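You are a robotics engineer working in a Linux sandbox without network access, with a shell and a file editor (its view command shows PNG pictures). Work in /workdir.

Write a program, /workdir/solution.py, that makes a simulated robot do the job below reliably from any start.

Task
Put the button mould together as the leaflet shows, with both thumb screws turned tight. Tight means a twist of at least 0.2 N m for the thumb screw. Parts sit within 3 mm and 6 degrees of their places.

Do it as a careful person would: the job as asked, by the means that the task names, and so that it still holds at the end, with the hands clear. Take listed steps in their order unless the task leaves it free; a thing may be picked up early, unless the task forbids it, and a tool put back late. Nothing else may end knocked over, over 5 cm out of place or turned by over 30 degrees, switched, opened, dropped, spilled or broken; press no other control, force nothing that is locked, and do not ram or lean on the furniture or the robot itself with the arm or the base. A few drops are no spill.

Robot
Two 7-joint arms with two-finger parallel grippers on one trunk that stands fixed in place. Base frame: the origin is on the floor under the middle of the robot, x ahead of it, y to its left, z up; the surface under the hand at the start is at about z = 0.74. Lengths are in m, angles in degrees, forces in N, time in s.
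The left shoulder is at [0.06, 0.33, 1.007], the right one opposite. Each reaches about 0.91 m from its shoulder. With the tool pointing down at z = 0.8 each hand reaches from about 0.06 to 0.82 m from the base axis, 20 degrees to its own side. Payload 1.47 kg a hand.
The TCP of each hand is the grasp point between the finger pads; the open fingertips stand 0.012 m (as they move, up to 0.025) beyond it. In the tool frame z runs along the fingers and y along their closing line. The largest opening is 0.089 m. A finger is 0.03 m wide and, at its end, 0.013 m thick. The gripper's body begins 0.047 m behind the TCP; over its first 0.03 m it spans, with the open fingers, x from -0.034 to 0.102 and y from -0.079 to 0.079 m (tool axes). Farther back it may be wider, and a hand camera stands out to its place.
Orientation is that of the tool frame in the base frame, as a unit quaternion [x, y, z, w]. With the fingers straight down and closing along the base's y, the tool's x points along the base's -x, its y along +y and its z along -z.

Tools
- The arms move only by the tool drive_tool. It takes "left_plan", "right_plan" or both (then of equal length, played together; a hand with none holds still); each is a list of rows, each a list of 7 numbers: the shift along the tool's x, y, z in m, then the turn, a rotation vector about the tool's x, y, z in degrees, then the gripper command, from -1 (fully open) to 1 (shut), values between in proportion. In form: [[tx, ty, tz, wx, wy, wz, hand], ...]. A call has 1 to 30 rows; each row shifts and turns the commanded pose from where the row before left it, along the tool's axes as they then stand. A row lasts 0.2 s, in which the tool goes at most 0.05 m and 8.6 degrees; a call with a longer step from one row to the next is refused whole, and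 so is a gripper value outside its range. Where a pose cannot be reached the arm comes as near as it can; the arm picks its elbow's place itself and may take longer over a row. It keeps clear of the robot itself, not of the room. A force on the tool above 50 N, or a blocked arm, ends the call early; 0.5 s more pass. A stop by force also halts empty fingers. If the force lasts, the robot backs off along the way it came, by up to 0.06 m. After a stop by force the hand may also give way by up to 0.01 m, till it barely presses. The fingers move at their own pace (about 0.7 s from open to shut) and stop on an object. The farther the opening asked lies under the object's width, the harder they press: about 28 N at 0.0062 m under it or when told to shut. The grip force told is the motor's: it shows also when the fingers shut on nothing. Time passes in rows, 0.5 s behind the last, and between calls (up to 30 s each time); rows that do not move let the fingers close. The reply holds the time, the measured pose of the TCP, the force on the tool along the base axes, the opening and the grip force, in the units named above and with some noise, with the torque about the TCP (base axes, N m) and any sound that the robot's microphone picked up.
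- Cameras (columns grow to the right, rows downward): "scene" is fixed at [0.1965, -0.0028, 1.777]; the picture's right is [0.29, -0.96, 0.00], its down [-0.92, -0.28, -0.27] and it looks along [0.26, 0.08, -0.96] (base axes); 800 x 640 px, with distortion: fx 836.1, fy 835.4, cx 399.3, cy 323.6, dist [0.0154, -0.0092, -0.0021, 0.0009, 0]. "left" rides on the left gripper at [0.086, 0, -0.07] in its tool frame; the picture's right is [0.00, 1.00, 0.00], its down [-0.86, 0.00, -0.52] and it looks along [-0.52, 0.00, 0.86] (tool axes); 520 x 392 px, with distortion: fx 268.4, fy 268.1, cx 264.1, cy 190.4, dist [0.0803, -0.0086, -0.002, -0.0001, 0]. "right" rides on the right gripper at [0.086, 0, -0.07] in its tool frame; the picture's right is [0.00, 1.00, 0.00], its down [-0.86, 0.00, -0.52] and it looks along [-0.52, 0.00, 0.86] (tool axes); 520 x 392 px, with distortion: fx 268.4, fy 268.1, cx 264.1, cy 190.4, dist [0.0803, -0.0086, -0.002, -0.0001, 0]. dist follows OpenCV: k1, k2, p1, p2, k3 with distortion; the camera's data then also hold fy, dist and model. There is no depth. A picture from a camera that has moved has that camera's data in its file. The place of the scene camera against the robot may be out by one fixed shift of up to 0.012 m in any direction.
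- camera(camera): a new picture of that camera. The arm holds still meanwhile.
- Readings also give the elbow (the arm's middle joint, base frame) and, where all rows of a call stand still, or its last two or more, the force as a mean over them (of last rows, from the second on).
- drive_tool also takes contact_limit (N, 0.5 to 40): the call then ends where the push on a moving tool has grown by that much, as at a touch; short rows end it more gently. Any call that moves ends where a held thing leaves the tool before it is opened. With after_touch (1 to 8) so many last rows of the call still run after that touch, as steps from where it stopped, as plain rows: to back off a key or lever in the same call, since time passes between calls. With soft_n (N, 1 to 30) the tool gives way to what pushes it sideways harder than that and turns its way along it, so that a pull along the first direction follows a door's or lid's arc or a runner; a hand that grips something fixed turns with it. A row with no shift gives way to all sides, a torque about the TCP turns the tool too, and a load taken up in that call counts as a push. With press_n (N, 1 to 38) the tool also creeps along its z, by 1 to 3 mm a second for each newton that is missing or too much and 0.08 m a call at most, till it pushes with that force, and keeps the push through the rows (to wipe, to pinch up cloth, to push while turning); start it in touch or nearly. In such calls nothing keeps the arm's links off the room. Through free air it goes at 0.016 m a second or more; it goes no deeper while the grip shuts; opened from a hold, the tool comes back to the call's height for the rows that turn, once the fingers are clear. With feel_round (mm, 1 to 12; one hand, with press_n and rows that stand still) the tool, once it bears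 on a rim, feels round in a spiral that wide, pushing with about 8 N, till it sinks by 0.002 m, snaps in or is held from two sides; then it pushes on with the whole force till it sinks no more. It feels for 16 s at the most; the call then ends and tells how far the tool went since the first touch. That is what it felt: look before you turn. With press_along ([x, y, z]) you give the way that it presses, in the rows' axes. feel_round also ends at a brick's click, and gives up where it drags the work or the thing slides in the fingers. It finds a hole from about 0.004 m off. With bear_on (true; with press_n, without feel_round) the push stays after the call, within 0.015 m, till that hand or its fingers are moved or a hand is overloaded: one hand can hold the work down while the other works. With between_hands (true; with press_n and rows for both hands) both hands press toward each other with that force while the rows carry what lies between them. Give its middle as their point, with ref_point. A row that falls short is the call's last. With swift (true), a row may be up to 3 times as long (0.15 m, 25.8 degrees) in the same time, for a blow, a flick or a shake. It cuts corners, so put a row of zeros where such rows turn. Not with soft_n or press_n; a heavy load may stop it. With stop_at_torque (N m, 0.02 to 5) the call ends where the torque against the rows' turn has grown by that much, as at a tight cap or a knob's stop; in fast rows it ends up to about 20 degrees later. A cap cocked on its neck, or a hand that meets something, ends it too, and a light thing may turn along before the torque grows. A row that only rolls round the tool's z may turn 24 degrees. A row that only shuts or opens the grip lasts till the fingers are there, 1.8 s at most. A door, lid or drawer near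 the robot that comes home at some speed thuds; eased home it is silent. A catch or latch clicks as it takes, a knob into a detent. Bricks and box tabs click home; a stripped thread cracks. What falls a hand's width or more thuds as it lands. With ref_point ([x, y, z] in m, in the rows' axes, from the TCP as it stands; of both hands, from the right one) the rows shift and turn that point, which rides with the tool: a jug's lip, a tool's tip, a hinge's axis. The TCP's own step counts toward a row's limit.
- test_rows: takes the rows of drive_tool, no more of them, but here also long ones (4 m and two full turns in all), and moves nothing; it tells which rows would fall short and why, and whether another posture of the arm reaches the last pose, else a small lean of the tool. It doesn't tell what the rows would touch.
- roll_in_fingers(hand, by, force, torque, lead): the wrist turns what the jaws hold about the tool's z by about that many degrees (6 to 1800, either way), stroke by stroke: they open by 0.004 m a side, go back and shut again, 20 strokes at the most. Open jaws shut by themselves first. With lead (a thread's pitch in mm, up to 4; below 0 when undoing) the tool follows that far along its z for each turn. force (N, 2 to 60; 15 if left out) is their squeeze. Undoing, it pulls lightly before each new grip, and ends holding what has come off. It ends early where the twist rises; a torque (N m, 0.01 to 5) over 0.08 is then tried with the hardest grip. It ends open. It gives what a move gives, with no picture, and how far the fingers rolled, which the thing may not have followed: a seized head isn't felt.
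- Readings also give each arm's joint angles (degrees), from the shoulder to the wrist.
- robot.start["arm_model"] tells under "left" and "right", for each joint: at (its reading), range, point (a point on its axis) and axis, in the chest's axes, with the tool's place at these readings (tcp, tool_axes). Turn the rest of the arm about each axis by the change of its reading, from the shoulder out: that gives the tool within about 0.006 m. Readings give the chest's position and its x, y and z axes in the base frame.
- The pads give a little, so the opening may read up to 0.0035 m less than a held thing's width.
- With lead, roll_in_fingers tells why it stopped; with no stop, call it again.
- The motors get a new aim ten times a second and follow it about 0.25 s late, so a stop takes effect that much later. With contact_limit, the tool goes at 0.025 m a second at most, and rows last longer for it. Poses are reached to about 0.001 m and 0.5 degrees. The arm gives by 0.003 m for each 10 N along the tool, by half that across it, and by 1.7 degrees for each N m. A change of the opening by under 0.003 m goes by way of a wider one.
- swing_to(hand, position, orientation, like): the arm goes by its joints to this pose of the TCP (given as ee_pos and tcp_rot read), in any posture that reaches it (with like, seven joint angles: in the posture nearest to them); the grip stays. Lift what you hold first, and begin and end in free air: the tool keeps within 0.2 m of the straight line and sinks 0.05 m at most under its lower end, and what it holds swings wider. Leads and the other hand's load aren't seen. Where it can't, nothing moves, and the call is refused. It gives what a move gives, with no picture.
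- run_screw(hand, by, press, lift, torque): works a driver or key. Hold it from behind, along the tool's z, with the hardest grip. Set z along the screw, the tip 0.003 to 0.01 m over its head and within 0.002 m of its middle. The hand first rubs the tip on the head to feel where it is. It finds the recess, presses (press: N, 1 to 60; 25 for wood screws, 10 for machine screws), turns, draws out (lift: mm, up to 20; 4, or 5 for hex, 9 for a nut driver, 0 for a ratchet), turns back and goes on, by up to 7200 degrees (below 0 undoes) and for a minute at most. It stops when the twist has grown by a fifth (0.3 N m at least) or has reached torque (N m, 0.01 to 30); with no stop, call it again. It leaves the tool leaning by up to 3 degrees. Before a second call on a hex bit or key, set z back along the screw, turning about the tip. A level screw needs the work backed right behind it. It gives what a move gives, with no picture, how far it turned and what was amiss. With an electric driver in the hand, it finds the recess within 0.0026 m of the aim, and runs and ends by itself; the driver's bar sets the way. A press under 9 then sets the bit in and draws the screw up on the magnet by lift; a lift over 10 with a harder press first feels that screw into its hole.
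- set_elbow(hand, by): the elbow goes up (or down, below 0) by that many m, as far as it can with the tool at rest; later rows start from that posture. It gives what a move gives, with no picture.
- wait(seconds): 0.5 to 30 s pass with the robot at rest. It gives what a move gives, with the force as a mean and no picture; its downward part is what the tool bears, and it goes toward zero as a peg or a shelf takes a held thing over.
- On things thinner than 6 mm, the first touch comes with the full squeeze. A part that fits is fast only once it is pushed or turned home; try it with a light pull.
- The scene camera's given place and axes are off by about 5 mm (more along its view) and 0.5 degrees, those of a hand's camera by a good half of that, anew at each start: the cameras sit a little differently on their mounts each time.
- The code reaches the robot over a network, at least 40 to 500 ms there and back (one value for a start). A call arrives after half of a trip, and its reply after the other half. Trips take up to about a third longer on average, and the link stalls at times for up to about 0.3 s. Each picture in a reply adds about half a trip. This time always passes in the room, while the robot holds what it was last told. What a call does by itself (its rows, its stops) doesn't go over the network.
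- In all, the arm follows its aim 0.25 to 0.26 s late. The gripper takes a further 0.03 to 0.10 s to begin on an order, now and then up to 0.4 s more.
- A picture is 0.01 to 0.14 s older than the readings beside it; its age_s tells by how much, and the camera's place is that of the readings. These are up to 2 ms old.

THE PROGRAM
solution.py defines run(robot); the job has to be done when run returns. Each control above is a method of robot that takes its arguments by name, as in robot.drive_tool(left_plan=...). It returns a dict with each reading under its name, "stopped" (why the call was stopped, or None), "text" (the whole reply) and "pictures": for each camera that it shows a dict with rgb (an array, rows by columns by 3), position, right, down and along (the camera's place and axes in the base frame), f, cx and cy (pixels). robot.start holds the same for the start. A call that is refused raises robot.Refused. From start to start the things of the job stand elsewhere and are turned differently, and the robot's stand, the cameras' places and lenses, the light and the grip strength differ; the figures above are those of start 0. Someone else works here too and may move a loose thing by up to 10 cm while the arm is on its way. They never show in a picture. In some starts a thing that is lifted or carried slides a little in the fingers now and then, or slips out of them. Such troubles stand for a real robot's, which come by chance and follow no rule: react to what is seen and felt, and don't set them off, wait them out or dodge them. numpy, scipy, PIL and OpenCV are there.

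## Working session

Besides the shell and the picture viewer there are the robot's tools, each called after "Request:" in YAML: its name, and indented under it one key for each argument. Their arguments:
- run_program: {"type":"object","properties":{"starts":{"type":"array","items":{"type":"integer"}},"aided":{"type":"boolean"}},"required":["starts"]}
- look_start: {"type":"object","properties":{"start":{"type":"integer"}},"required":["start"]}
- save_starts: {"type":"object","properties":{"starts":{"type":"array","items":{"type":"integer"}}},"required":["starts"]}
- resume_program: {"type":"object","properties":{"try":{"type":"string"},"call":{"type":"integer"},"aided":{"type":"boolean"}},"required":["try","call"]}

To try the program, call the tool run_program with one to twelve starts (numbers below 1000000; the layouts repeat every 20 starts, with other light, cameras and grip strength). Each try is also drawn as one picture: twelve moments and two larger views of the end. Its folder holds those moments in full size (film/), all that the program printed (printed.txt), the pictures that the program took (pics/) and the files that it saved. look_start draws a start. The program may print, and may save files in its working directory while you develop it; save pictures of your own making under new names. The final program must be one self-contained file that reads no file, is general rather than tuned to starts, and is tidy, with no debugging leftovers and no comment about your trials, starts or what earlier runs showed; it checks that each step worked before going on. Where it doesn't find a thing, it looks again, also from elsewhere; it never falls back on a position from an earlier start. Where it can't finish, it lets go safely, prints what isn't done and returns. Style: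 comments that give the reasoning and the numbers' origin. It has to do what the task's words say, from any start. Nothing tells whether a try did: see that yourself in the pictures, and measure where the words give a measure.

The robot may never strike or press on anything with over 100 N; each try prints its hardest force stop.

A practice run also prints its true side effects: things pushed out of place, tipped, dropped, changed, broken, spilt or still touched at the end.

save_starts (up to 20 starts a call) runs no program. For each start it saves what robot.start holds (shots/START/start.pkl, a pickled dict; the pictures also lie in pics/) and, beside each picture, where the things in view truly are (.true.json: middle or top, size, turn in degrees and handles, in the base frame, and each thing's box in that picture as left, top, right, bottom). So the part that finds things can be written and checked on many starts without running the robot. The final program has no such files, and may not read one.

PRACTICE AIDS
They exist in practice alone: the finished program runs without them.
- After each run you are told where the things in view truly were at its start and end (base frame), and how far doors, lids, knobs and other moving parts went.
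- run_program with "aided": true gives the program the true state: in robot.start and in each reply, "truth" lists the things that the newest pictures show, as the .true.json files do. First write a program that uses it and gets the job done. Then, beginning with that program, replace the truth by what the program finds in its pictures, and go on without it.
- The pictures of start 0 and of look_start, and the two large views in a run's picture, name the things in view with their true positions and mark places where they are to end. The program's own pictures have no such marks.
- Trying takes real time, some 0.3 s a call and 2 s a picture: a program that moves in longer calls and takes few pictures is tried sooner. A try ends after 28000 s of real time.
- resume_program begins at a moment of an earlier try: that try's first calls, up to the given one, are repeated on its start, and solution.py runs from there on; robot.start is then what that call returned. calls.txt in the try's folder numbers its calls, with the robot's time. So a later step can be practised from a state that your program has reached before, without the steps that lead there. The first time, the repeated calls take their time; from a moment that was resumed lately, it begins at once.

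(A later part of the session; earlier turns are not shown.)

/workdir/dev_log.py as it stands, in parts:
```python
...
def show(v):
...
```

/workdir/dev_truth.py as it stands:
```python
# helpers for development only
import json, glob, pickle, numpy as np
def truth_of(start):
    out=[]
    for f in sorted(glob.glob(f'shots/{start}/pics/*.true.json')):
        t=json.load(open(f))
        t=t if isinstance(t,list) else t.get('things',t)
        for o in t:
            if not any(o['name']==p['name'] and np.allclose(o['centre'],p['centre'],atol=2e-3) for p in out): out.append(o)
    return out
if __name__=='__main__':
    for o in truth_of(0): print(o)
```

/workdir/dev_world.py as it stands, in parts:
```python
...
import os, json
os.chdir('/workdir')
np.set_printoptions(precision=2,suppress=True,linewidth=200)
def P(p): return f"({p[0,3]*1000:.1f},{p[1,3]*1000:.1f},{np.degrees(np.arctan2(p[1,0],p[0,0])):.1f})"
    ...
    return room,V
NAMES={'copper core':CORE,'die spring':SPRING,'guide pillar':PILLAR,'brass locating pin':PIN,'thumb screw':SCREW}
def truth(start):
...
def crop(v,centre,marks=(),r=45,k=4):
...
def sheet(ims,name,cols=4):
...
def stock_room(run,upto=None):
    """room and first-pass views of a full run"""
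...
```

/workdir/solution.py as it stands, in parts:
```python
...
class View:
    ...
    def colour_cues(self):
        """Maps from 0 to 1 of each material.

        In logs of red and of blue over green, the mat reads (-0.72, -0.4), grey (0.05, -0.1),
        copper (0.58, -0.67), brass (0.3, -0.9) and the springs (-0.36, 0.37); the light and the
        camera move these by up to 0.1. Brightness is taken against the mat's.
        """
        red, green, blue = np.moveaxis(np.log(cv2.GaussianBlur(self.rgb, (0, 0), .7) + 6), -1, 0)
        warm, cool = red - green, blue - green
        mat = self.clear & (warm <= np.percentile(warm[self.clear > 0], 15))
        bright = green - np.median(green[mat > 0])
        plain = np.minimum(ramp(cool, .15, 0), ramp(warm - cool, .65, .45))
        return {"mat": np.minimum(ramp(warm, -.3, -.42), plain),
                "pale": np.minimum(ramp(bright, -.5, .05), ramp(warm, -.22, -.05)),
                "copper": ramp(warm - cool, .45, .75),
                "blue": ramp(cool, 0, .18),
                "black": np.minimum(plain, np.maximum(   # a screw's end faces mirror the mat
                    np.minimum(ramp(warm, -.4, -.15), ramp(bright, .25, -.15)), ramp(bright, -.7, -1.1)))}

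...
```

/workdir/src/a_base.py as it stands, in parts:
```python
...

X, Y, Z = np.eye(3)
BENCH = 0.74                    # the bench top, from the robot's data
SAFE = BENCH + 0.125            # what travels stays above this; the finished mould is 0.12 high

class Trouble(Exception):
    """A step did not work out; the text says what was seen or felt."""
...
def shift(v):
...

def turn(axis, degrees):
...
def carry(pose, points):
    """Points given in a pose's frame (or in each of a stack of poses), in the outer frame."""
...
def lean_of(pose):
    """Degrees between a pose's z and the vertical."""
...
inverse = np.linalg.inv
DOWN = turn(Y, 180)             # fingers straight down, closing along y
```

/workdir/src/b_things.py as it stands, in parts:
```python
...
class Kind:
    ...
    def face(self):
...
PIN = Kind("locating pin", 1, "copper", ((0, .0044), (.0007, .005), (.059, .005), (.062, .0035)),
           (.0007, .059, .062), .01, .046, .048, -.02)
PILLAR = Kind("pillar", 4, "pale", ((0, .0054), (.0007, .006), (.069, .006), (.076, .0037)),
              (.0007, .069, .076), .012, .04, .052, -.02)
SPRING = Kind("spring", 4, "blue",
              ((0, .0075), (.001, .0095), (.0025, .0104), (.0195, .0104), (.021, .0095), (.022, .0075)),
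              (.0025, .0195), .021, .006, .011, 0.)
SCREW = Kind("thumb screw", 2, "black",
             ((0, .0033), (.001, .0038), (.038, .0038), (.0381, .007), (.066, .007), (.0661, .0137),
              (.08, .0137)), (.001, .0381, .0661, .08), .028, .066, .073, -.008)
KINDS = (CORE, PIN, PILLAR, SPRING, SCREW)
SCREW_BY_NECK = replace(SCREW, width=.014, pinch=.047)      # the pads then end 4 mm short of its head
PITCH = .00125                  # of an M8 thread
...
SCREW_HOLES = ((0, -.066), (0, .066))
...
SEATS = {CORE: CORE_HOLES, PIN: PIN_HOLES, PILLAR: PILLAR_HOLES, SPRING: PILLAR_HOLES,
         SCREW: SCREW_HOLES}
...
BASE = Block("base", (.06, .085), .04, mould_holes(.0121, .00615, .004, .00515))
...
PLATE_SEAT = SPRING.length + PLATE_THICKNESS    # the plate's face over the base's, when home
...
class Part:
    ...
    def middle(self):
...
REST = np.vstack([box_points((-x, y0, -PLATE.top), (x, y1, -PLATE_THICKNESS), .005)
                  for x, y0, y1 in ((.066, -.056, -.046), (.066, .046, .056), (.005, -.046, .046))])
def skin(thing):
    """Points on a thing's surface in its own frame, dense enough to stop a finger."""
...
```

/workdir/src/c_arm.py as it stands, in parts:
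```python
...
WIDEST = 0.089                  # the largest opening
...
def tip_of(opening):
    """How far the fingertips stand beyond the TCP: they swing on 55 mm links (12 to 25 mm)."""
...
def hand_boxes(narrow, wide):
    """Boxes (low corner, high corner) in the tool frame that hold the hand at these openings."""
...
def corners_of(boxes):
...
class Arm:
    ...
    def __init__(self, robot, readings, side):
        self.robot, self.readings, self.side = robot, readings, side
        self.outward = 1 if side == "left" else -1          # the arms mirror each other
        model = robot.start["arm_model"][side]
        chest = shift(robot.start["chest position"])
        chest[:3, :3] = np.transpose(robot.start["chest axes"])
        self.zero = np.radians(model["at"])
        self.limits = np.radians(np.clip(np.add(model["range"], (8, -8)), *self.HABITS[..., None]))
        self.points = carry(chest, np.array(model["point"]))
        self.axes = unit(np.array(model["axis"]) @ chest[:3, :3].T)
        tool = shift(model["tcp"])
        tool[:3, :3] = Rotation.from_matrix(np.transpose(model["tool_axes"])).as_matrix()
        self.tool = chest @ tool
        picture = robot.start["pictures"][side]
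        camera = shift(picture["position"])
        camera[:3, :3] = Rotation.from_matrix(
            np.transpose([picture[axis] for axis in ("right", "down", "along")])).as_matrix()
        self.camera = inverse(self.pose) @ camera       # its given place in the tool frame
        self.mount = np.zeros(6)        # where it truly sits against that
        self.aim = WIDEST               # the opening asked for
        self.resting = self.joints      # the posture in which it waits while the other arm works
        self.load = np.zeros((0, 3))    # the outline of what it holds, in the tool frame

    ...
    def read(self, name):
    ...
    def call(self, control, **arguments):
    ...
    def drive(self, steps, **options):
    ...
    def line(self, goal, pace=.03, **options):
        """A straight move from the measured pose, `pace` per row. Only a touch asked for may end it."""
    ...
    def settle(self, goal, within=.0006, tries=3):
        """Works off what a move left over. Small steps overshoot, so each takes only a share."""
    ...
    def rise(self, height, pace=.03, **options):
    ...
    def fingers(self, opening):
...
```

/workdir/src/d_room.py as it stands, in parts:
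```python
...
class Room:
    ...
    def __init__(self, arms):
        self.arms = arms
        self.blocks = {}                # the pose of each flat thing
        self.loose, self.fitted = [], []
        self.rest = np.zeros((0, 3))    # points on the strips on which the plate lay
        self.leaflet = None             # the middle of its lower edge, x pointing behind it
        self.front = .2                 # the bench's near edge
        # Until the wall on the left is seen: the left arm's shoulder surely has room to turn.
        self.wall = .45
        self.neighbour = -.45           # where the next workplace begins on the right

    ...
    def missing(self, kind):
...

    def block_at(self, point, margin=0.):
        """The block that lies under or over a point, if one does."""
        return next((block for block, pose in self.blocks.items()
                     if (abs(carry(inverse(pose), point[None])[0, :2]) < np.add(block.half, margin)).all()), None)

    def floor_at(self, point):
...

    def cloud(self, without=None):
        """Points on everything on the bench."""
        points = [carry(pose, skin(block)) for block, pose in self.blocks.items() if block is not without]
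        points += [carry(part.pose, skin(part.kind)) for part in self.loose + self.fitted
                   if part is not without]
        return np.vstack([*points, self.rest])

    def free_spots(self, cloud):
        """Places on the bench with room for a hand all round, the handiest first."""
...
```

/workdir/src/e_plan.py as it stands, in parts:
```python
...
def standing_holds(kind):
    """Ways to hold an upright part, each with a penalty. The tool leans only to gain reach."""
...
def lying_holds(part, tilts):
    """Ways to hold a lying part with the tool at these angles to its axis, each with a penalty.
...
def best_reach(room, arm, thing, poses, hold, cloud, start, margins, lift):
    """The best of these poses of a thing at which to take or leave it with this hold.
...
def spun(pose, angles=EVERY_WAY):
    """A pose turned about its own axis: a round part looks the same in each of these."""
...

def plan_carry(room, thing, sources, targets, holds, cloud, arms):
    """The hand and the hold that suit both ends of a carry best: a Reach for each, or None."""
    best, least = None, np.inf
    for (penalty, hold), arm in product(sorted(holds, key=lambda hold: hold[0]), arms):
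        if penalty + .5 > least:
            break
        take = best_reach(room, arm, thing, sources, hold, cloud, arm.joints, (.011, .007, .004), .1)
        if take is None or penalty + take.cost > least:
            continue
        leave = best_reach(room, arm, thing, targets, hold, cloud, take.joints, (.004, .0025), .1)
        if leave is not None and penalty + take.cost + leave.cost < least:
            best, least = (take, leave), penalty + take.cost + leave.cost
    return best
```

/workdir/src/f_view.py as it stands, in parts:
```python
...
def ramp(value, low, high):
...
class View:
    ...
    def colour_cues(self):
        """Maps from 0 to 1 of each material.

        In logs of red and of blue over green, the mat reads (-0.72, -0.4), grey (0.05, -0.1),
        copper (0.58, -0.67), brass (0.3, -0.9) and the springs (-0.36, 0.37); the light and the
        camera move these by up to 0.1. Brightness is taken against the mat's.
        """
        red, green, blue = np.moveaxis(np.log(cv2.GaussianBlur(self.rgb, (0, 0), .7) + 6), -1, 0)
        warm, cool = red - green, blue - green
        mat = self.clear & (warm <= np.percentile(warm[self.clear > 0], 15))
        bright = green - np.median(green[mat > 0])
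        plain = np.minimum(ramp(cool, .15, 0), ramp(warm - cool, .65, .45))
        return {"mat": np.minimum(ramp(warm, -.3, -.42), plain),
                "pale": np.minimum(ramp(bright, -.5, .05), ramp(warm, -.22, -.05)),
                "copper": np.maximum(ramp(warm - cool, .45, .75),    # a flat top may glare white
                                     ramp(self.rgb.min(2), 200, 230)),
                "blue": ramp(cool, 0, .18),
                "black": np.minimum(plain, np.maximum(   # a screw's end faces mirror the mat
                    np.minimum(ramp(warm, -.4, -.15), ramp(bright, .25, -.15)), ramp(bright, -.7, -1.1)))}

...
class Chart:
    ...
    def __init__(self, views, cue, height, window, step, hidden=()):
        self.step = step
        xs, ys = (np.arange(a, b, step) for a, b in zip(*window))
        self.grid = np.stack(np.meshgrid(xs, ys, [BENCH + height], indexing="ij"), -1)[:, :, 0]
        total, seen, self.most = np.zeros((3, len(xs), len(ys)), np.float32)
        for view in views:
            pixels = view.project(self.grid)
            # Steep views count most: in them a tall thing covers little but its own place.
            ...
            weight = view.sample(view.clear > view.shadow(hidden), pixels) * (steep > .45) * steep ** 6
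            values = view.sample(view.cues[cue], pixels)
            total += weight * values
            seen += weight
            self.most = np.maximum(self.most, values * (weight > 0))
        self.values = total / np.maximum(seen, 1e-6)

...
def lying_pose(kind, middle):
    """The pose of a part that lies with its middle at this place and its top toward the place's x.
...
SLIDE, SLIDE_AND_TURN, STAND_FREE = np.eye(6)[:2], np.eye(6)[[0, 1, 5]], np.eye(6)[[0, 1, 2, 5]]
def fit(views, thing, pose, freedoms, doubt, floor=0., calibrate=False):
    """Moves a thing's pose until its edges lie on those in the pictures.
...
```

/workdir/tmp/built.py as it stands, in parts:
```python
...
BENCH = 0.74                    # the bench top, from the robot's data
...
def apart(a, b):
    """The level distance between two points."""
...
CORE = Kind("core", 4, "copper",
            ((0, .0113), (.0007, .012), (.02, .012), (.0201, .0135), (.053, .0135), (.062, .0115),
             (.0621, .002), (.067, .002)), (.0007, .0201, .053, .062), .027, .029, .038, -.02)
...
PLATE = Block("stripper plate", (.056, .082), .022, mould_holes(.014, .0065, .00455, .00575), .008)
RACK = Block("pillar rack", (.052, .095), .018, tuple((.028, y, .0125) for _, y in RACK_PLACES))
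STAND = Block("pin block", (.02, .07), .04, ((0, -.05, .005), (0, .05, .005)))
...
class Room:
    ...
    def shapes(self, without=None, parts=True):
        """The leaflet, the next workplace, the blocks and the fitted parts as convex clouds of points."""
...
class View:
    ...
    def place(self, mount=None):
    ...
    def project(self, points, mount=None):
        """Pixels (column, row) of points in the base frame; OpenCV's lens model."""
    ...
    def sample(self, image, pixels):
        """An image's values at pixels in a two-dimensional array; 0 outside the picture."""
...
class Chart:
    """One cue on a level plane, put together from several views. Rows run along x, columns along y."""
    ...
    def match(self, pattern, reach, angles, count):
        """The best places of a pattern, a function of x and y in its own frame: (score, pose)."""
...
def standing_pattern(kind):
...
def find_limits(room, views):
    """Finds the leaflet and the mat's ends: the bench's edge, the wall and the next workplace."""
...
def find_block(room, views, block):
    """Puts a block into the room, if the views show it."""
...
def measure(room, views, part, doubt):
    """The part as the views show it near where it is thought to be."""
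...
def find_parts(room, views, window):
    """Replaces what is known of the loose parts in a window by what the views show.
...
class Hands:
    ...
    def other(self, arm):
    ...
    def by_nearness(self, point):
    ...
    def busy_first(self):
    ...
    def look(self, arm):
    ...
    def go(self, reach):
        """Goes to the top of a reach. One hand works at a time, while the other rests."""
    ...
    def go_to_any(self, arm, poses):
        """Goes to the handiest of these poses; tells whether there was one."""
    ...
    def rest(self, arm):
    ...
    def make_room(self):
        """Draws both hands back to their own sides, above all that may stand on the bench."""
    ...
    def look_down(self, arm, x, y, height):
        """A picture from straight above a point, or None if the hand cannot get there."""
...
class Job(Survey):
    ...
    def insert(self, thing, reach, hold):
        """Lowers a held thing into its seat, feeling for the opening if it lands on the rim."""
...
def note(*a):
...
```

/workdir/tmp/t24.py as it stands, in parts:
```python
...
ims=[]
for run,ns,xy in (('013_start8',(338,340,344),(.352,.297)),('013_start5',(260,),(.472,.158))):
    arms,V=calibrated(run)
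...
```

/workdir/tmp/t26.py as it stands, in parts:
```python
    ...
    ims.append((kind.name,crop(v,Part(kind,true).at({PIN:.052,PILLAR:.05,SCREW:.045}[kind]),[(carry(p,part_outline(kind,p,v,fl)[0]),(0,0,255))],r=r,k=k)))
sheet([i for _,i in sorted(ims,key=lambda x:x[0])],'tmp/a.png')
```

```bash
cd /workdir; cat > tmp/t27.py <<'E'
import sys; sys.path.insert(0,'/workdir')
from dev_world import *
import built as B
ims=[]
for run in ('013_start4','013_start8'):
    room,V=stock_room(run)
    for b in (PLATE,RACK,STAND): find_block(room,V,b)
    B.NOTES=True; KINDS0=B.KINDS; B.KINDS=(CORE,); find_parts(room,V,room.window); B.NOTES=False
    ch=Chart(V,'copper',.062,room.window,.002,[s for s in room.shapes() if not BENCH<s[:,2].max()<BENCH+.062])
    print([(round(s,2),P(p)) for s,p in ch.match(standing_pattern(CORE),.024,[0],12)])
    ims.append(cv2.resize(np.repeat((ch.values*255).astype(np.uint8)[::-1,::-1,None],3,2),(360,360)))
    for o in truth(int(run[9:])):
        if o['name']=='copper core' and min(apart(o['centre'],p.middle) for p in room.loose)>.01:
            print(o); c=np.array(o['centre'])
            vs=sorted(V,key=lambda v:apart(v.place()[:3,3],c))[:3]
            ims+=[crop(v,c,r=45,k=4) for v in vs]
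            print(vs[0].sample(vs[0].rgb,vs[0].project(c+np.array([[.005,0,.029]]))[None]))
sheet(ims,'tmp/a.png')
E
python3 tmp/t27.py | cut -c1-420
```

```text
NOTE core () []
NOTE core (True,) [([687.0, 224.0], 0.95), ([665.0, 286.0], 0.94), ([676.0, 166.0], 0.94)]
NOTE core (False,) [([676.0, 280.0], 0.23), ([667.0, 280.0], 0.22), ([657.0, 301.0], 0.2), ([657.0, 300.0], 0.23), ([681.0, 230.0], 0.26), ([681.0, 222.0], 0.3), ([681.0, 164.0], 0.27), ([684.0, 160.0], 0.21), ([765.0, 8.0], 0.44), ([765.0, 9.0], 0.42), ([647.0, 275.0], 0.3), ([647.0, 276.0], 0.28), ([678.0, 193.0], 0.35), ([677.0, 188.0], 0.36)]
[(np.float64(0.87), '(686.0,225.0,0.0)'), (np.float64(0.87), '(666.0,285.0,0.0)'), (np.float64(0.72), '(676.0,165.0,0.0)'), (np.float64(0.61), '(562.0,-371.0,0.0)'), (np.float64(0.58), '(570.0,-253.0,0.0)'), (np.float64(0.56), '(592.0,-357.0,0.0)'), (np.float64(0.53), '(568.0,-293.0,0.0)'), (np.float64(0.53), '(530.0,-313.0,0.0)'), (np.float64(0.52), '(536.0,-271.0,0.0)'), (np.float64(0.51), '(560.0,-327.0,0.0)'), (n
{'name': 'copper core', 'centre': [0.763, 0.0, 0.773], 'size': [0.027, 0.027, 0.067], 'yaw': -103.0, 'tilt': 0, 'foot_top_z': [0.74, 0.807]}
[[[236.62 225.41 182.47]]]
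NOTE core () []
NOTE core (True,) [([327.0, 206.0], 0.91), ([619.0, 222.0], 0.95), ([522.0, 279.0], 0.94), ([633.0, 90.0], 0.36)]
NOTE core (False,) [([322.0, 198.0], 0.24), ([321.0, 199.0], 0.23), ([322.0, 223.0], 0.27), ([325.0, 219.0], 0.32), ([634.0, 89.0], 0.34), ([634.0, 86.0], 0.42), ([618.0, 215.0], 0.29), ([618.0, 217.0], 0.35), ([634.0, 63.0], 0.39), ([635.0, 62.0], 0.45), ([342.0, 209.0], 0.17), ([341.0, 209.0], 0.25), ([523.0, 278.0], 0.27), ([523.0, 278.0], 0.22)]
[(np.float64(0.9), '(327.0,205.0,0.0)'), (np.float64(0.84), '(619.0,223.0,0.0)'), (np.float64(0.84), '(521.0,279.0,0.0)'), (np.float64(0.47), '(403.0,-165.0,0.0)'), (np.float64(0.43), '(415.0,-187.0,0.0)'), (np.float64(0.41), '(635.0,91.0,0.0)'), (np.float64(0.41), '(433.0,-217.0,0.0)'), (np.float64(0.4), '(449.0,-165.0,0.0)'), (np.float64(0.39), '(487.0,-151.0,0.0)'), (np.float64(0.39), '(439.0,-193.0,0.0)'), (np.fl
{'name': 'copper core', 'centre': [0.634, 0.081, 0.773], 'size': [0.027, 0.027, 0.067], 'yaw': 78.0, 'tilt': 0, 'foot_top_z': [0.74, 0.807], 'box': [-16, 250, 32, 292]}
[[[213.36 214.91 212.81]]]
```

View /workdir/tmp/a.png

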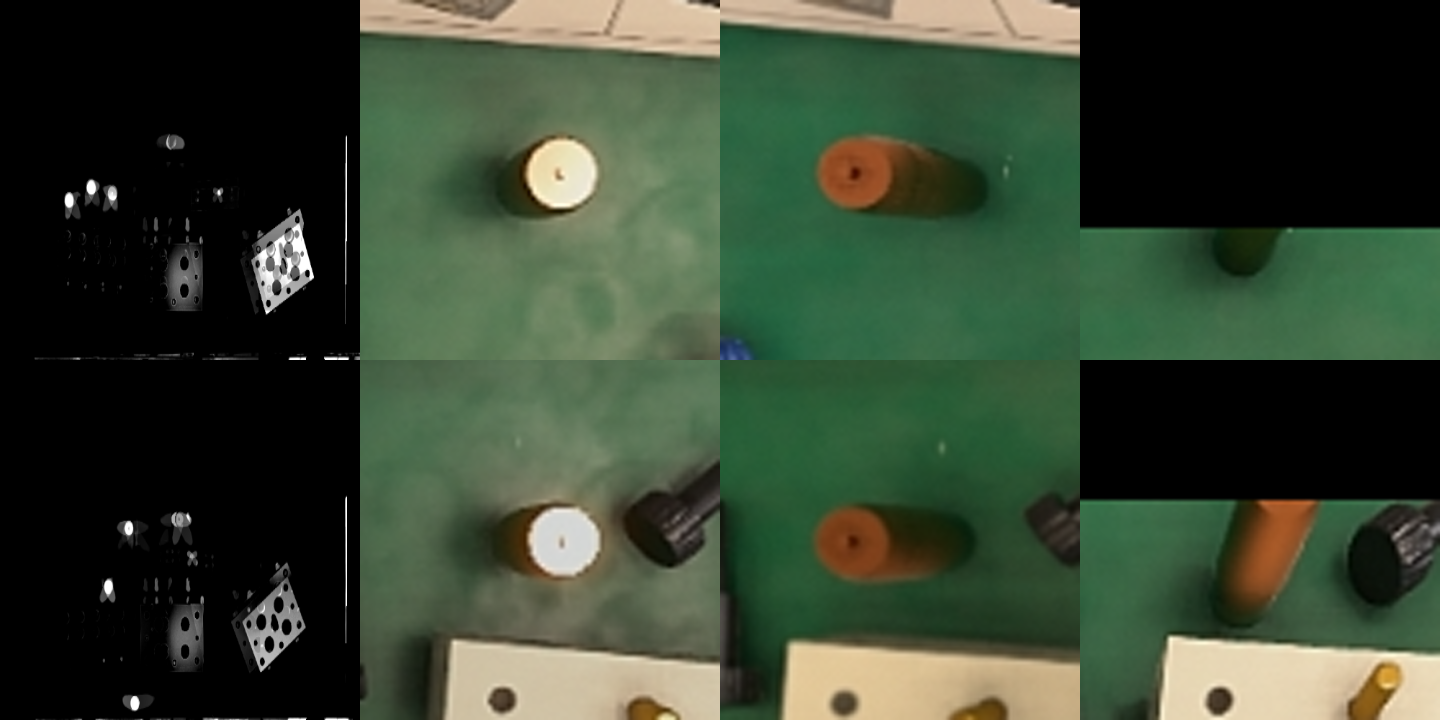

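```bash
cd /workdir; cat > tmp/ed.py <<'E'
def edit(p,*pairs):
    p='/workdir/'+p; s=open(p).read()
    for a,b in pairs:
        assert s.count(a)==1,(p,a,s.count(a)); s=s.replace(a,b)
    open(p,'w').write(s)
E
python3 - <<'E'
import sys; sys.path.insert(0,'tmp')
from ed import edit
edit('src/f_view.py',
('''                "copper": np.maximum(ramp(warm - cool, .45, .75),    # a flat top may glare white
                                     ramp(self.rgb.min(2), 200, 230)),
''','''                "copper": ramp(warm - cool, .45, .75),
'''),
('''            values = view.sample(view.cues[cue], pixels)
''','''            values = view.sample(view.cues[cue], pixels)
            if cue == "copper":         # a flat top may glare white; the other views then decide
                weight *= view.sample(view.rgb[..., 1] < .8 * view.rgb[..., 1].max(), pixels)
'''))
E
python3 tmp/t28.py 013_start{0,1,2,3,4} 012_start{23,24,25,26} > tmp/o1.txt & sleep 3; python3 tmp/t28.py 013_start{5,7,8,10,13} 012_start{29,30,34,35}; wait; cat tmp/o1.txt
```

```text
013_start5 4 [0, 0, 0, 0, 0] err 1.7 lying [] spring [0.9, 0.88, 0.88, 0.88] 0.76 20
013_start7 4 [0, 0, 0, 0, 0] err 1.3 lying [] spring [0.96, 0.98, 0.88, 0.9] 0.78 20
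013_start8 4 [0, 0, 0, 0, 0] err 1.1 lying [] spring [0.99, 0.97, 0.98, 0.98] 0.84 20
013_start10 4 [0, 0, 0, 0, 0] err 2.0 lying [] spring [0.94, 0.97, 0.96, 0.98] 0.81 20
013_start13 4 [0, 0, 0, 0, 0] err 1.6 lying [] spring [0.94, 0.87, 0.95, 0.78] 0.87 20
012_start29 4 [1, 0, 0, 0, 0] err 1.1 lying [] spring [0.97, 0.97, 0.99, 0.98] 0.85 20
012_start30 4 [0, 0, 0, 0, 0] err 1.8 lying [] spring [0.98, 0.95, 0.91, 0.81] 0.86 20
012_start34 4 [0, 0, 0, 0, 0] err 2.0 lying [] spring [0.93, 0.93, 0.98, 0.95] 0.87 20
012_start35 4 [0, 0, 0, 0, 0] err 1.3 lying [] spring [0.93, 0.92, 0.92, 0.97] 0.82 20
013_start0 4 [0, 0, 0, 0, 0] err 1.2 lying [] spring [1.0, 0.98, 0.92, 0.96] 0.79 20
013_start1 4 [0, 0, 0, 0, 0] err 1.6 lying [] spring [0.95, 0.94, 0.88, 0.97] 0.82 20
013_start2 4 [0, 0, 0, 0, 0] err 1.5 lying [] spring [0.89, 0.95, 0.94, 0.95] 0.77 20
013_start3 4 [0, 0, 0, 0, 0] err 1.3 lying [] spring [0.95, 0.99, 0.93, 0.91] 0.91 20
013_start4 4 [0, 0, 0, 0, 0] err 1.7 lying [] spring [0.96, 0.98, 0.98, 0.97] 0.75 20
012_start23 4 [0, 0, 0, 0, 0] err 1.0 lying [] spring [0.98, 0.94, 0.97, 0.9] 0.79 20
012_start24 4 [0, 0, 0, 0, 0] err 0.8 lying [] spring [0.97, 0.99, 0.97, 0.92] 0.85 20
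012_start25 4 [1, 0, 0, 0, 0] err 1.1 lying [] spring [0.8, 0.99, 0.97, 0.96] 0.83 20
012_start26 4 [1, 0, 0, 0, 0] err 1.3 lying [] spring [0.98, 0.95, 0.93, 0.99] 0.84 20
```

```bash
cd /workdir; cat > src/i_survey.py <<'E'


# ---------------------------------------------------------------- taking stock

class Survey(Hands):
    """Fills the room with what the hand cameras show."""

    HEIGHT = .43                # of the camera over the bench: the fingers then clear the leaflet

    def views_from(self, spots):
        """Pictures from high above these spots, each by the hand on its side."""
        views = []
        for arm in self.busy_first():
            own = [spot for spot in spots if self.by_nearness(spot)[0] is arm]
            while own:
                own.sort(key=lambda spot: -apart(spot, arm.pose[:3, 3]))
                views.append(self.look_down(arm, *own.pop(), self.HEIGHT))
        return [view for view in views if view]

    def views_round(self, arm, point, height=.15, yaws=(90, 180, 270)):
        """Close pictures of a point from as many of three sides as the hand can get to."""
        views, above = [], shift((*point[:2], BENCH + height))
        for yaw in yaws:
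            if any(self.go_to_any(arm, [above @ turn(Z, yaw + more) @ DOWN]) for more in (0, 20, -20, 40, -40)):
                views.append(self.look(arm))
        return views

    def close_views(self, point):
        """Close pictures of a point from at least two sides, by whichever hand can take them."""
        for height, arm in product((.16, .22, .33), self.by_nearness(point)):
            if arm.aim < WIDEST:
                arm.fingers(WIDEST)
            if len(views := self.views_round(arm, point, height)) > 1:
                return views
        raise Trouble("neither hand gets near enough for a close look")

    def explore(self):
        """Finds the bench's limits and the base, and calibrates both cameras on it."""
        room, views = self.room, []
        self.make_room()
        for spots in (product((.38, .64), (.2, -.2)), product((.3, .5, .7), (.3, .03, -.25))):
            views += self.views_from([*spots])
            if find_limits(room, views):
                find_block(room, views, BASE)
                if BASE in room.blocks:
                    break
        else:
            raise Trouble("the bench with the mould's base was not found")
        close = [view for arm in self.busy_first()
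                 for view in self.calibrate(arm, [view for view in views if view.arm is arm])]
        room.blocks[BASE], score = fit(close, BASE, room.blocks[BASE], SLIDE_AND_TURN, .002)
        note("base", room.blocks[BASE][:3, 3] * 1000, score)  # DEV
        if score < .7:
            raise Trouble("the two cameras do not agree on the base's place")

    def calibrate(self, arm, far):
        """Looks at the base from three sides, which tells the camera's error from the base's place."""
        rough, close = self.room.blocks[BASE], []
        for height, yaws in ((.15, (90, 180, 270)), (.19, (225, 135, 45))):
            close += self.views_round(arm, rough[:3, 3], height, yaws)
            arm.mount = np.zeros(6)
            base, score = fit(close + far, BASE, rough, SLIDE_AND_TURN, .008, calibrate=True)
            note("calibrated", arm.side, len(close), score, arm.mount * 1000)  # DEV
            if score > .8 and len(close) > 2:
                self.room.blocks[BASE] = base
                return close
        raise Trouble(f"the {arm.side} camera could not be calibrated on the base")

    def take_stock(self):
        """Finds all loose things afresh, from more places while any is missing."""
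        room, views = self.room, []
        y = room.blocks[BASE][1, 3]
        for behind, beside in (((.08, .33), (.34, .09, -.22)), ((.05, .2, .45), (.38, .21, -.06, -.36))):
            views += self.views_from([(room.front + a, y + b) for a, b in product(behind, beside)])
            for block in (RACK, STAND) if room.plate_is_on else (PLATE, RACK, STAND):
                find_block(room, views, block)
            if PLATE in room.blocks and not len(room.rest):
                room.rest = carry(room.blocks[PLATE], REST)
            find_parts(room, views, room.window)
            # Which way a fallen part lies shows only from near by.
            for part in [part for part in room.loose if not part.stands and part.kind is not SCREW]:
                find_parts(room, self.close_views(part.middle), (part.middle[:2] - .06, part.middle[:2] + .06))
            note("stock", {b.name: np.round(p[:2, 3] * 1000).tolist() for b, p in room.blocks.items()}, [room.missing(k) for k in KINDS])  # DEV
            if PLATE in room.blocks and not any(map(room.missing, KINDS)):
                return
E
cat > src/j_job.py <<'E'


# ---------------------------------------------------------------- carrying

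class Carrier(Survey):
    """Takes things up and leaves them, by sight and by touch."""

    def plan(self, thing, sources, targets, holds, cloud):
        """The two ends of a carry, for the nearer hand if it can do it."""
        for arm in self.by_nearness(sources[0, :3, 3]):
            if found := plan_carry(self.room, thing, sources, targets, holds, cloud, arm):
                note("plan", thing.name, arm.side, [(round(180 - lean_of(r.low)), round(float(r.cost), 1), round(r.opening * 1000)) for r in found])  # DEV
                return found
        return None

    def plan_part(self, part, targets, cloud, tilts=(30, 42, 54, 66)):
        sources, holds = ((spun(part.pose), standing_holds(part.kind)) if part.stands
                          else (part.pose[None], lying_holds(part, tilts)))
        return self.plan(part.kind, sources, targets, [*holds], cloud)

    def check(self, arm, thing, pose, doubt):
        """A thing's pose as the hand now sees it. It may have been moved since it was found."""
        view = self.look(arm)
        if thing is PLATE:
            seen, score = fit([view], PLATE, pose, SLIDE_AND_TURN, doubt)
        else:
            part = measure(self.room, [view], Part(thing, pose), doubt)
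            seen, score = part.pose, part.score
        note("check", thing.name, pose[:3, 3] * 1000, (seen - pose)[:3, 3] * 1000, round(score, 2))  # DEV
        if score < .45 or apart(seen[:3, 3], pose[:3, 3]) > 2.5 * doubt:
            raise Trouble(f"the {thing.name} is not seen where it was")
        return seen

    def approach(self, thing, reach, fixed=False):
        """Brings the open fingers round a thing, looking twice on the way. Gives its pose.

        A `fixed` thing's place is known better than a picture tells it.
        """
        arm, pose = reach.arm, reach.thing
        arm.fingers(reach.opening)
        self.go(reach)
        top = carry(pose, skin(thing))[:, 2].max()
        tips = carry(reach.low, corners_of(hand_boxes(reach.opening, reach.opening)))[:, 2].min()
        over = shift((top + .008 - tips) * Z)
        for doubt, move in ((.004, arm.line), (.003, arm.settle)):
            pose = pose if fixed else self.check(arm, thing, pose, doubt)
            move(over @ pose @ reach.hold)
        arm.line(pose @ reach.hold, .01, contact_limit=8)
        if arm.pose[2, 3] - (pose @ reach.hold)[2, 3] > .003:
            raise Trouble(f"the fingers met something on their way round the {thing.name}")
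        return pose

    def feel_grip(self, arm, thing):
        if not arm.holds(thing):
            raise Trouble(f"the fingers stand {arm.opening * 1000:.0f} mm apart and do not hold the {thing.name}")

    def lower(self, thing, reach, goal, depth):
        """Lowers a held thing until the tool is at the goal. Tells whether it got there.

        On the way it has to enter a hole of that depth, or go over a pillar of that height; where
        it lands on the rim, it feels for the way in. A thing that has slid in the fingers is home
        before the tool is, so 9 mm are allowed, under half of the shallowest hole.
        """
        arm = reach.arm
        self.go(reach)
        for radius in (3, 6):
            arm.line(shift((depth + .015) * Z) @ goal)
            arm.settle(shift((depth + .015) * Z) @ goal)
            self.feel_grip(arm, thing)
            self.look(arm)  # DEV
            arm.line(shift(-.002 * Z) @ goal, .01, contact_limit=5)
            note("left over", (arm.pose - goal)[:3, 3] * 1000)  # DEV
            if depth and arm.holds(thing) and arm.pose[2, 3] - goal[2, 3] > .004:
                # 3 N: a harder push turns a slim part in the fingers.
                arm.drive([np.zeros(6)] * 2, press_n=3, feel_round=radius, press_along=(-arm.pose[2, :3]).tolist())
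                note("left over", (arm.pose - goal)[:3, 3] * 1000)  # DEV
            self.feel_grip(arm, thing)
            if arm.pose[2, 3] - goal[2, 3] < .009 or not depth:
                return True
        return False

    def release(self, reach):
        """Opens no wider than the neighbours allow, and draws the fingers off slowly."""
        arm = reach.arm
        arm.fingers(reach.opening)
        arm.load = NOTHING
        arm.rise(.02, .007)
        view = self.look(arm)
        arm.rise(reach.high[2, 3] - arm.pose[2, 3])
        return view

    def move(self, thing, take, leave, depth=0.):
        """Carries a thing from one reach to the other. Gives a close picture of where it was left."""
        arm = take.arm
        pose = self.approach(thing, take)
        arm.fingers(0)
        self.feel_grip(arm, thing)
        # The fingers centre the thing between them; the rest of the hand's error stays in the hold.
        origin = arm.pose
        error = inverse(pose @ take.hold) @ origin
        hold = take.hold @ shift(error[:3, 3] * (1, 0, 1)) @ turn(Y, np.degrees(error[0, 2]))
        note("hold", thing.name, np.round(hold, 5).tolist())  # DEV
        self.look(arm)  # DEV
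        arm.load = carry(inverse(hold), skin(thing)[::20])
        sunk = 0. if thing is PLATE else max(0., round(self.room.floor_at(pose[:3, 3]) - pose[2, 3], 3))
        arm.rise(sunk + .01, .01)
        arm.rise(take.high[2, 3] - arm.pose[2, 3])
        self.look(arm)  # DEV
        if self.lower(thing, leave, leave.thing @ hold, depth):
            return self.release(leave)
        # It does not sit in the fingers as thought. Put back as it was taken, it can be taken anew.
        short = arm.pose[2, 3] - (leave.thing @ hold)[2, 3]
        arm.rise(leave.high[2, 3] - arm.pose[2, 3], .02)
        self.lower(thing, take, origin, sunk)
        self.release(take)
        raise Trouble(f"the {thing.name} stopped {short * 1000:.0f} mm short of its seat")

    def let_go(self):
        """Sets down whatever is still held, and brings the hands up empty and open."""
        for arm in self.busy_first():
            if len(arm.load) and arm.opening > .004:
                arm.rise(BENCH + .02 - arm.pose[2, 3], .02, contact_limit=4)
            arm.load = NOTHING
            if arm.pose[2, 3] < SAFE + .03:
                arm.fingers(max(arm.opening + .008, arm.aim) if arm.aim == 0 else arm.aim)
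                arm.rise(SAFE + .04 - arm.pose[2, 3], .015)
            arm.fingers(WIDEST)


# ---------------------------------------------------------------- the job

TOLERANCE, TILT_TOLERANCE = .003, 6     # from the task
TIGHT, TWIST = .2, .35                  # N m: what the task calls tight, and what is asked for


def depth_of(thing):
    """How far over its seat a thing is when it first meets the mould."""
    pillars = PILLAR.length + PILLAR.seat
    return {SPRING: pillars, PLATE: pillars - SPRING.length, SCREW: PLATE_SEAT}.get(thing, .02)


class Job(Carrier):
    """The leaflet's steps."""

    def seen_at(self, views, thing, seat):
        """Where in or on its seat these views show a thing, if they do."""
        freedoms = np.eye(6) if thing is PLATE else np.eye(6)[:3] if len(views) > 1 else np.eye(6)[2:3]
        floor = self.room.floor_at(seat[:3, 3]) + .001
        pose, score = max((fit(views, thing, shift(share * depth_of(thing) * Z) @ seat, freedoms, .004, floor)
                           for share in (0, .33, .67, 1)), key=lambda found: found[1])
        note("seat", thing.name, len(views), (pose - seat)[:3, 3] * 1000, round(lean_of(pose), 1), round(score, 2))  # DEV
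        return pose if score > .55 else None

    def is_home(self, pose, seat):
        return (pose is not None and np.linalg.norm((pose - seat)[:3, 3]) < TOLERANCE
                and lean_of(pose) < TILT_TOLERANCE)

    def inspect(self, thing, seat, view=None):
        """Tells whether a thing sits in its seat, and notes it if it is there but not home."""
        pose = self.seen_at([view], thing, seat) if view else None
        if not self.is_home(pose, seat):
            pose = self.seen_at(self.close_views(seat[:3, 3]), thing, seat)
        home = self.is_home(pose, seat)
        if pose is not None and thing is PLATE:
            self.room.blocks[PLATE], self.room.plate_is_on = seat if home else pose, home
        elif pose is not None:
            (self.room.fitted if home else self.room.loose).append(Part(thing, seat if home else pose))
        return home

    def plan_fit(self, part, seat, cloud):
        """A carry to the seat. A slanting grip may have to let go early, with the part well guided."""
        for early in (0,) if part.stands or part.kind is SCREW else (0, .4 * depth_of(part.kind)):
            if found := self.plan_part(part, spun(shift(early * Z) @ seat), cloud):
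                return found
        return None

    def move_aside(self, part, seat, later):
        """Puts a part where one grip will suit both it and its seat, with `later` standing about."""
        kind, cloud = part.kind, self.room.cloud(part)
        for spot, yaw in product(self.room.free_spots(np.vstack([cloud, later])), (None, 180, 135, 225, 90, 270)):
            if (part.stands and yaw is not None) or (kind is SCREW and not part.stands and yaw is None):
                continue
            moved = Part(kind, shift(spot) if yaw is None else lying_pose(kind, shift(spot) @ turn(Z, yaw)))
            if not self.plan_fit(moved, seat, later):
                continue
            for grip in (kind, SCREW_BY_NECK) if kind is SCREW else (kind,):
                tilts = (30, 42, 54) if yaw is None else (81, 96, 111, 126) if grip is not kind else (66, 81, 96, 111)
                if found := self.plan_part(Part(grip, part.pose), spun(moved.pose) if yaw is None else moved.pose[None],
                                           cloud, tilts):
                    view = self.move(grip, *found)
                    part.pose = measure(self.room, [view], moved, .006).pose
                    return True
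        return False

    def clear_the_way(self):
        """Moves aside a screw that the finished mould would shut in."""
        room = self.room
        seat = room.blocks[BASE] @ shift((*SCREW_HOLES[0], 0))
        for screw in [part for part in room.loose if part.kind is SCREW]:
            later = room.cloud(screw, finished=True)
            if not self.plan_fit(screw, seat, later):
                self.move_aside(screw, seat, later)

    def fit_part(self, kind, hole):
        room = self.room
        # A screw is first stood in its hole; it reaches its seat by turning.
        seat = room.blocks[BASE] @ shift((*hole, 0 if kind is SCREW else kind.seat))
        if room.missing(kind) and self.inspect(kind, seat):     # it may have dropped into place
            return
        parts = sorted((part for part in room.loose if part.kind is kind),
                       key=lambda part: (part.stands, apart(part.middle, seat[:3, 3])))
        for aside, part in product((False, True), parts):
            if not aside or self.move_aside(part, seat, room.cloud(part)):
                if found := self.plan_fit(part, seat, room.cloud(part)):
                    break
        else:
            raise Trouble(f"no {kind.name} is within reach" if parts else f"no {kind.name} was found")
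        take, leave = found
        view = self.move(kind, take, leave, depth_of(kind) - (leave.thing - seat)[2, 3])
        room.loose.remove(part)
        if not self.inspect(kind, seat, view):
            raise Trouble(f"the {kind.name} is not seen in its seat")

    def fit_plate(self):
        room = self.room
        seat = room.blocks[BASE] @ shift(PLATE_SEAT * Z)
        if PLATE not in room.blocks and self.inspect(PLATE, seat):
            return
        if PLATE not in room.blocks:
            raise Trouble("the stripper plate was not found")
        # The fingertips take the eye 10 mm over the face.
        holds = [(0, shift((.01 + tip_of(PLATE.width)) * Z) @ turn(Z, yaw) @ DOWN) for yaw in (0, 180)]
        found = self.plan(PLATE, room.blocks[PLATE][None], seat[None], holds, room.cloud(PLATE))
        if not found:
            raise Trouble("the stripper plate is not within reach")
        view = self.move(PLATE, *found, depth_of(PLATE))
        del room.blocks[PLATE]
        if not self.inspect(PLATE, seat, view):
            raise Trouble("the stripper plate is not seen in its seat")

    def tighten(self, hole):
        """Turns a screw until the wrist feels the twist asked for."""
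        room, seat = self.room, self.room.seat(SCREW, hole)
        screw = min(room.fitted, key=lambda part: apart(part.middle, seat[:3, 3]))
        _, hold = next(standing_holds(SCREW))
        for arm in self.busy_first():
            if reach := best_reach(room, arm, SCREW, spun(screw.pose), hold, room.cloud(screw), arm.joints,
                                   (.007,), .06):
                break
        else:
            raise Trouble("a thumb screw is not within reach")
        self.approach(SCREW, reach, fixed=True)
        for _ in range(4):      # a call turns about 1000 degrees, and its 8 mm of thread take 2300
            reply = arm.call("roll_in_fingers", hand=arm.side, by=1440, lead=1000 * PITCH, torque=TWIST)
            screw.pose[2, 3] = max(seat[2, 3], screw.pose[2, 3] - PITCH * reply.get("fingers rolled", 0) / 360)
            if stopped := reply["stopped"]:
                break
        self.release(reach)
        slipped = re.search(r"(\d+\.\d+) N m", stopped or "")
        if not ("rose to the torque" in (stopped or "") or slipped and float(slipped[1]) > 1.25 * TIGHT):
            raise Trouble(f"a thumb screw does not come tight: {stopped or 'it turns on and on'}")
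        screw.pose = seat

    def look_over(self):
        """Checks from three sides that the plate and both screws are down in their places."""
        room = self.room
        views = self.close_views(room.blocks[BASE][:3, 3])
        for thing, seat in ((PLATE, room.blocks[PLATE]), *((SCREW, room.seat(SCREW, hole)) for hole in SCREW_HOLES)):
            if not self.is_home(self.seen_at(views, thing, seat), seat):
                raise Trouble(f"the {thing.name} is not seen down in its place")

    def steps(self):
        """What is to be done, in order: (name, method, arguments)."""
        yield "finding the base", self.explore, ()
        yield "freeing the screws", self.clear_the_way, ()
        for kind in KINDS:
            if kind is SCREW:
                yield "fitting the stripper plate", self.fit_plate, ()
            # The far seats come first, while no part stands in front of them.
            for number, hole in enumerate(SEATS[kind][::-1], 1):
                yield f"fitting {kind.name} {number}", self.fit_part, (kind, hole)
        # The second screw presses the plate down further, so the first is then tried again.
        for number, name in ((0, "tightening screw 1"), (1, "tightening screw 2"), (0, "trying screw 1 again")):
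            yield name, self.tighten, (SCREW_HOLES[::-1][number],)
        yield "the final check", self.look_over, ()

    def assemble(self):
        """Works through the steps, trying each up to four times. Gives those that are not done."""
        todo, failures, stale = [*self.steps()], 0, False
        while todo and failures < 4:
            name, step, arguments = todo[0]
            try:
                if failures:
                    self.let_go()
                if stale and step != self.explore:
                    self.take_stock()
                step(*arguments)
                todo, failures, stale = todo[1:], 0, step == self.explore
            except Trouble as trouble:
                print(f"While {name}: {trouble}.")
                note("TROUBLE", trouble)  # DEV
                failures, stale = failures + 1, True
        return [name for name, _, _ in todo]


def run(robot):
    job = Job(robot)
    undone = job.assemble()
    try:
        job.let_go()
        for arm in job.busy_first():
            job.rest(arm)
    except Trouble as trouble:
        print(f"While drawing the hands back: {trouble}.")
    print(f"Not done: {', '.join(undone)}." if undone else "The mould is assembled and both screws are tight.")
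E
python3 - <<'E'
import sys; sys.path.insert(0,'tmp')
from ed import edit
edit('src/a_base.py',('X, Y, Z = np.eye(3)\n','X, Y, Z = np.eye(3)\nNOTHING = np.zeros((0, 3))      # an empty cloud of points\n'))
edit('src/c_arm.py',('self.load = np.zeros((0, 3))    #','self.load = NOTHING             #'))
edit('src/d_room.py',('self.rest = np.zeros((0, 3))    # points on the strips on which the plate lay','self.plate_is_on = False\n        self.rest = NOTHING             # points on the rest on which the plate came'),
('''    def cloud(self, without=None):
        """Points on everything on the bench."""
        points = [carry(pose, skin(block)) for block, pose in self.blocks.items() if block is not without]
        points += [carry(part.pose, skin(part.kind)) for part in self.loose + self.fitted
                   if part is not without]
''','''    def cloud(self, without=None, finished=False):
        """Points on everything on the bench, now or once the mould is `finished` but for its screws."""
        blocks, parts = dict(self.blocks), self.loose + self.fitted
        if finished:
            blocks[PLATE] = blocks[BASE] @ shift(PLATE_SEAT * Z)
            parts = [part for part in parts if part.kind is SCREW]
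            parts += [Part(kind, self.seat(kind, hole)) for kind in (CORE, PIN, PILLAR) for hole in SEATS[kind]]
        points = [carry(pose, skin(block)) for block, pose in blocks.items() if block is not without]
        points += [carry(part.pose, skin(part.kind)) for part in parts if part is not without]
'''),
('''        return next((block for block, pose in self.blocks.items()
                     if (abs(carry(inverse(pose), point[None])[0, :2]) < np.add(block.half, margin)).all()), None)
''','''        under = [block for block, pose in self.blocks.items()
                 if (abs(carry(inverse(pose), point[None])[0, :2]) < block.half).all()]
        return max(under, key=lambda block: self.blocks[block][2, 3], default=None)
'''),
('''    def block_at(self, point, margin=0.):
        """The block that lies under or over a point, if one does."""''','''    def block_at(self, point):
        """The top one of the blocks that lie under or over a point, if any does."""'''))
edit('src/e_plan.py',
('''def plan_carry(room, thing, sources, targets, holds, cloud, arms):
    """The hand and the hold that suit both ends of a carry best: a Reach for each, or None."""''','''def plan_carry(room, thing, sources, targets, holds, cloud, arm):
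    """The hold that suits both ends of a carry best: a Reach for each, or None."""'''),
('    for (penalty, hold), arm in product(sorted(holds, key=lambda hold: hold[0]), arms):','    for penalty, hold in sorted(holds, key=lambda hold: hold[0]):'))
E
cat fake.py | head -70
```

```text
"""Kinematic stand-in for the robot, to catch bugs before spending simulator time."""
import pickle, numpy as np, sys, importlib.util
from scipy.spatial.transform import Rotation
class Refused(Exception): pass
class Fake:
    Refused=Refused
    def __init__(s,S,start):
        s.start=pickle.load(open(f'/workdir/shots/{start}/start.pkl','rb')); s.S=S
        s.r={k:v for k,v in s.start.items() if k not in('pictures','arm_model')}
        s.arms={h:S.Arm(s,s.r,h) for h in('left','right')}
    def set(s,h,q):
        P=s.arms[h].forward(q[None])[0][0]
        s.r[h+'_ee_pos']=P[:3,3].round(4).tolist(); s.r[h+'_tcp_rot']=Rotation.from_matrix(P[:3,:3]).as_quat().tolist(); s.r[h+'_joint angles']=np.degrees(q).tolist()
    def reply(s): return dict(s.r,stopped=None,text='',pictures={})
    def swing_to(s,hand,position,orientation,like):
        s.set(hand,np.radians(like)); s.r['time']+=3; return s.reply()
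    def drive_tool(s,left_plan=None,right_plan=None,**k):
        h='left' if left_plan else 'right'; a=s.arms[h]; P=a.pose; q=a.joints[None]
        rows=left_plan or right_plan; assert len(rows)<=30
        for row in rows:
            assert np.linalg.norm(row[:3])<=.05 and np.linalg.norm(row[3:6])<=8.6,row
            P=P@s.S.nudge(np.r_[row[:3],np.radians(row[3:6])]); q,ok=a.follow(q,P[None],8)
            if not ok[0]: print("   short",h,P[:3,3].round(3),np.degrees(q).round())
        s.set(h,q[0]); s.r[h+'_opening']=(1-row[6])/2*.089; s.r['time']+=.2*len(rows)+.7
        return s.reply()
    def camera(s,camera): return dict(pictures={camera:s.start['pictures'][camera]},stopped=None,text='')
    def roll_in_fingers(s,**k): return dict(s.reply(),stopped='tight')
if __name__=='__main__':
    import solution as S, os
    os.chdir('tmp')
    for k in sys.argv[1:]: S.LOG.clear(); S.run(Fake(S,int(k)))
```

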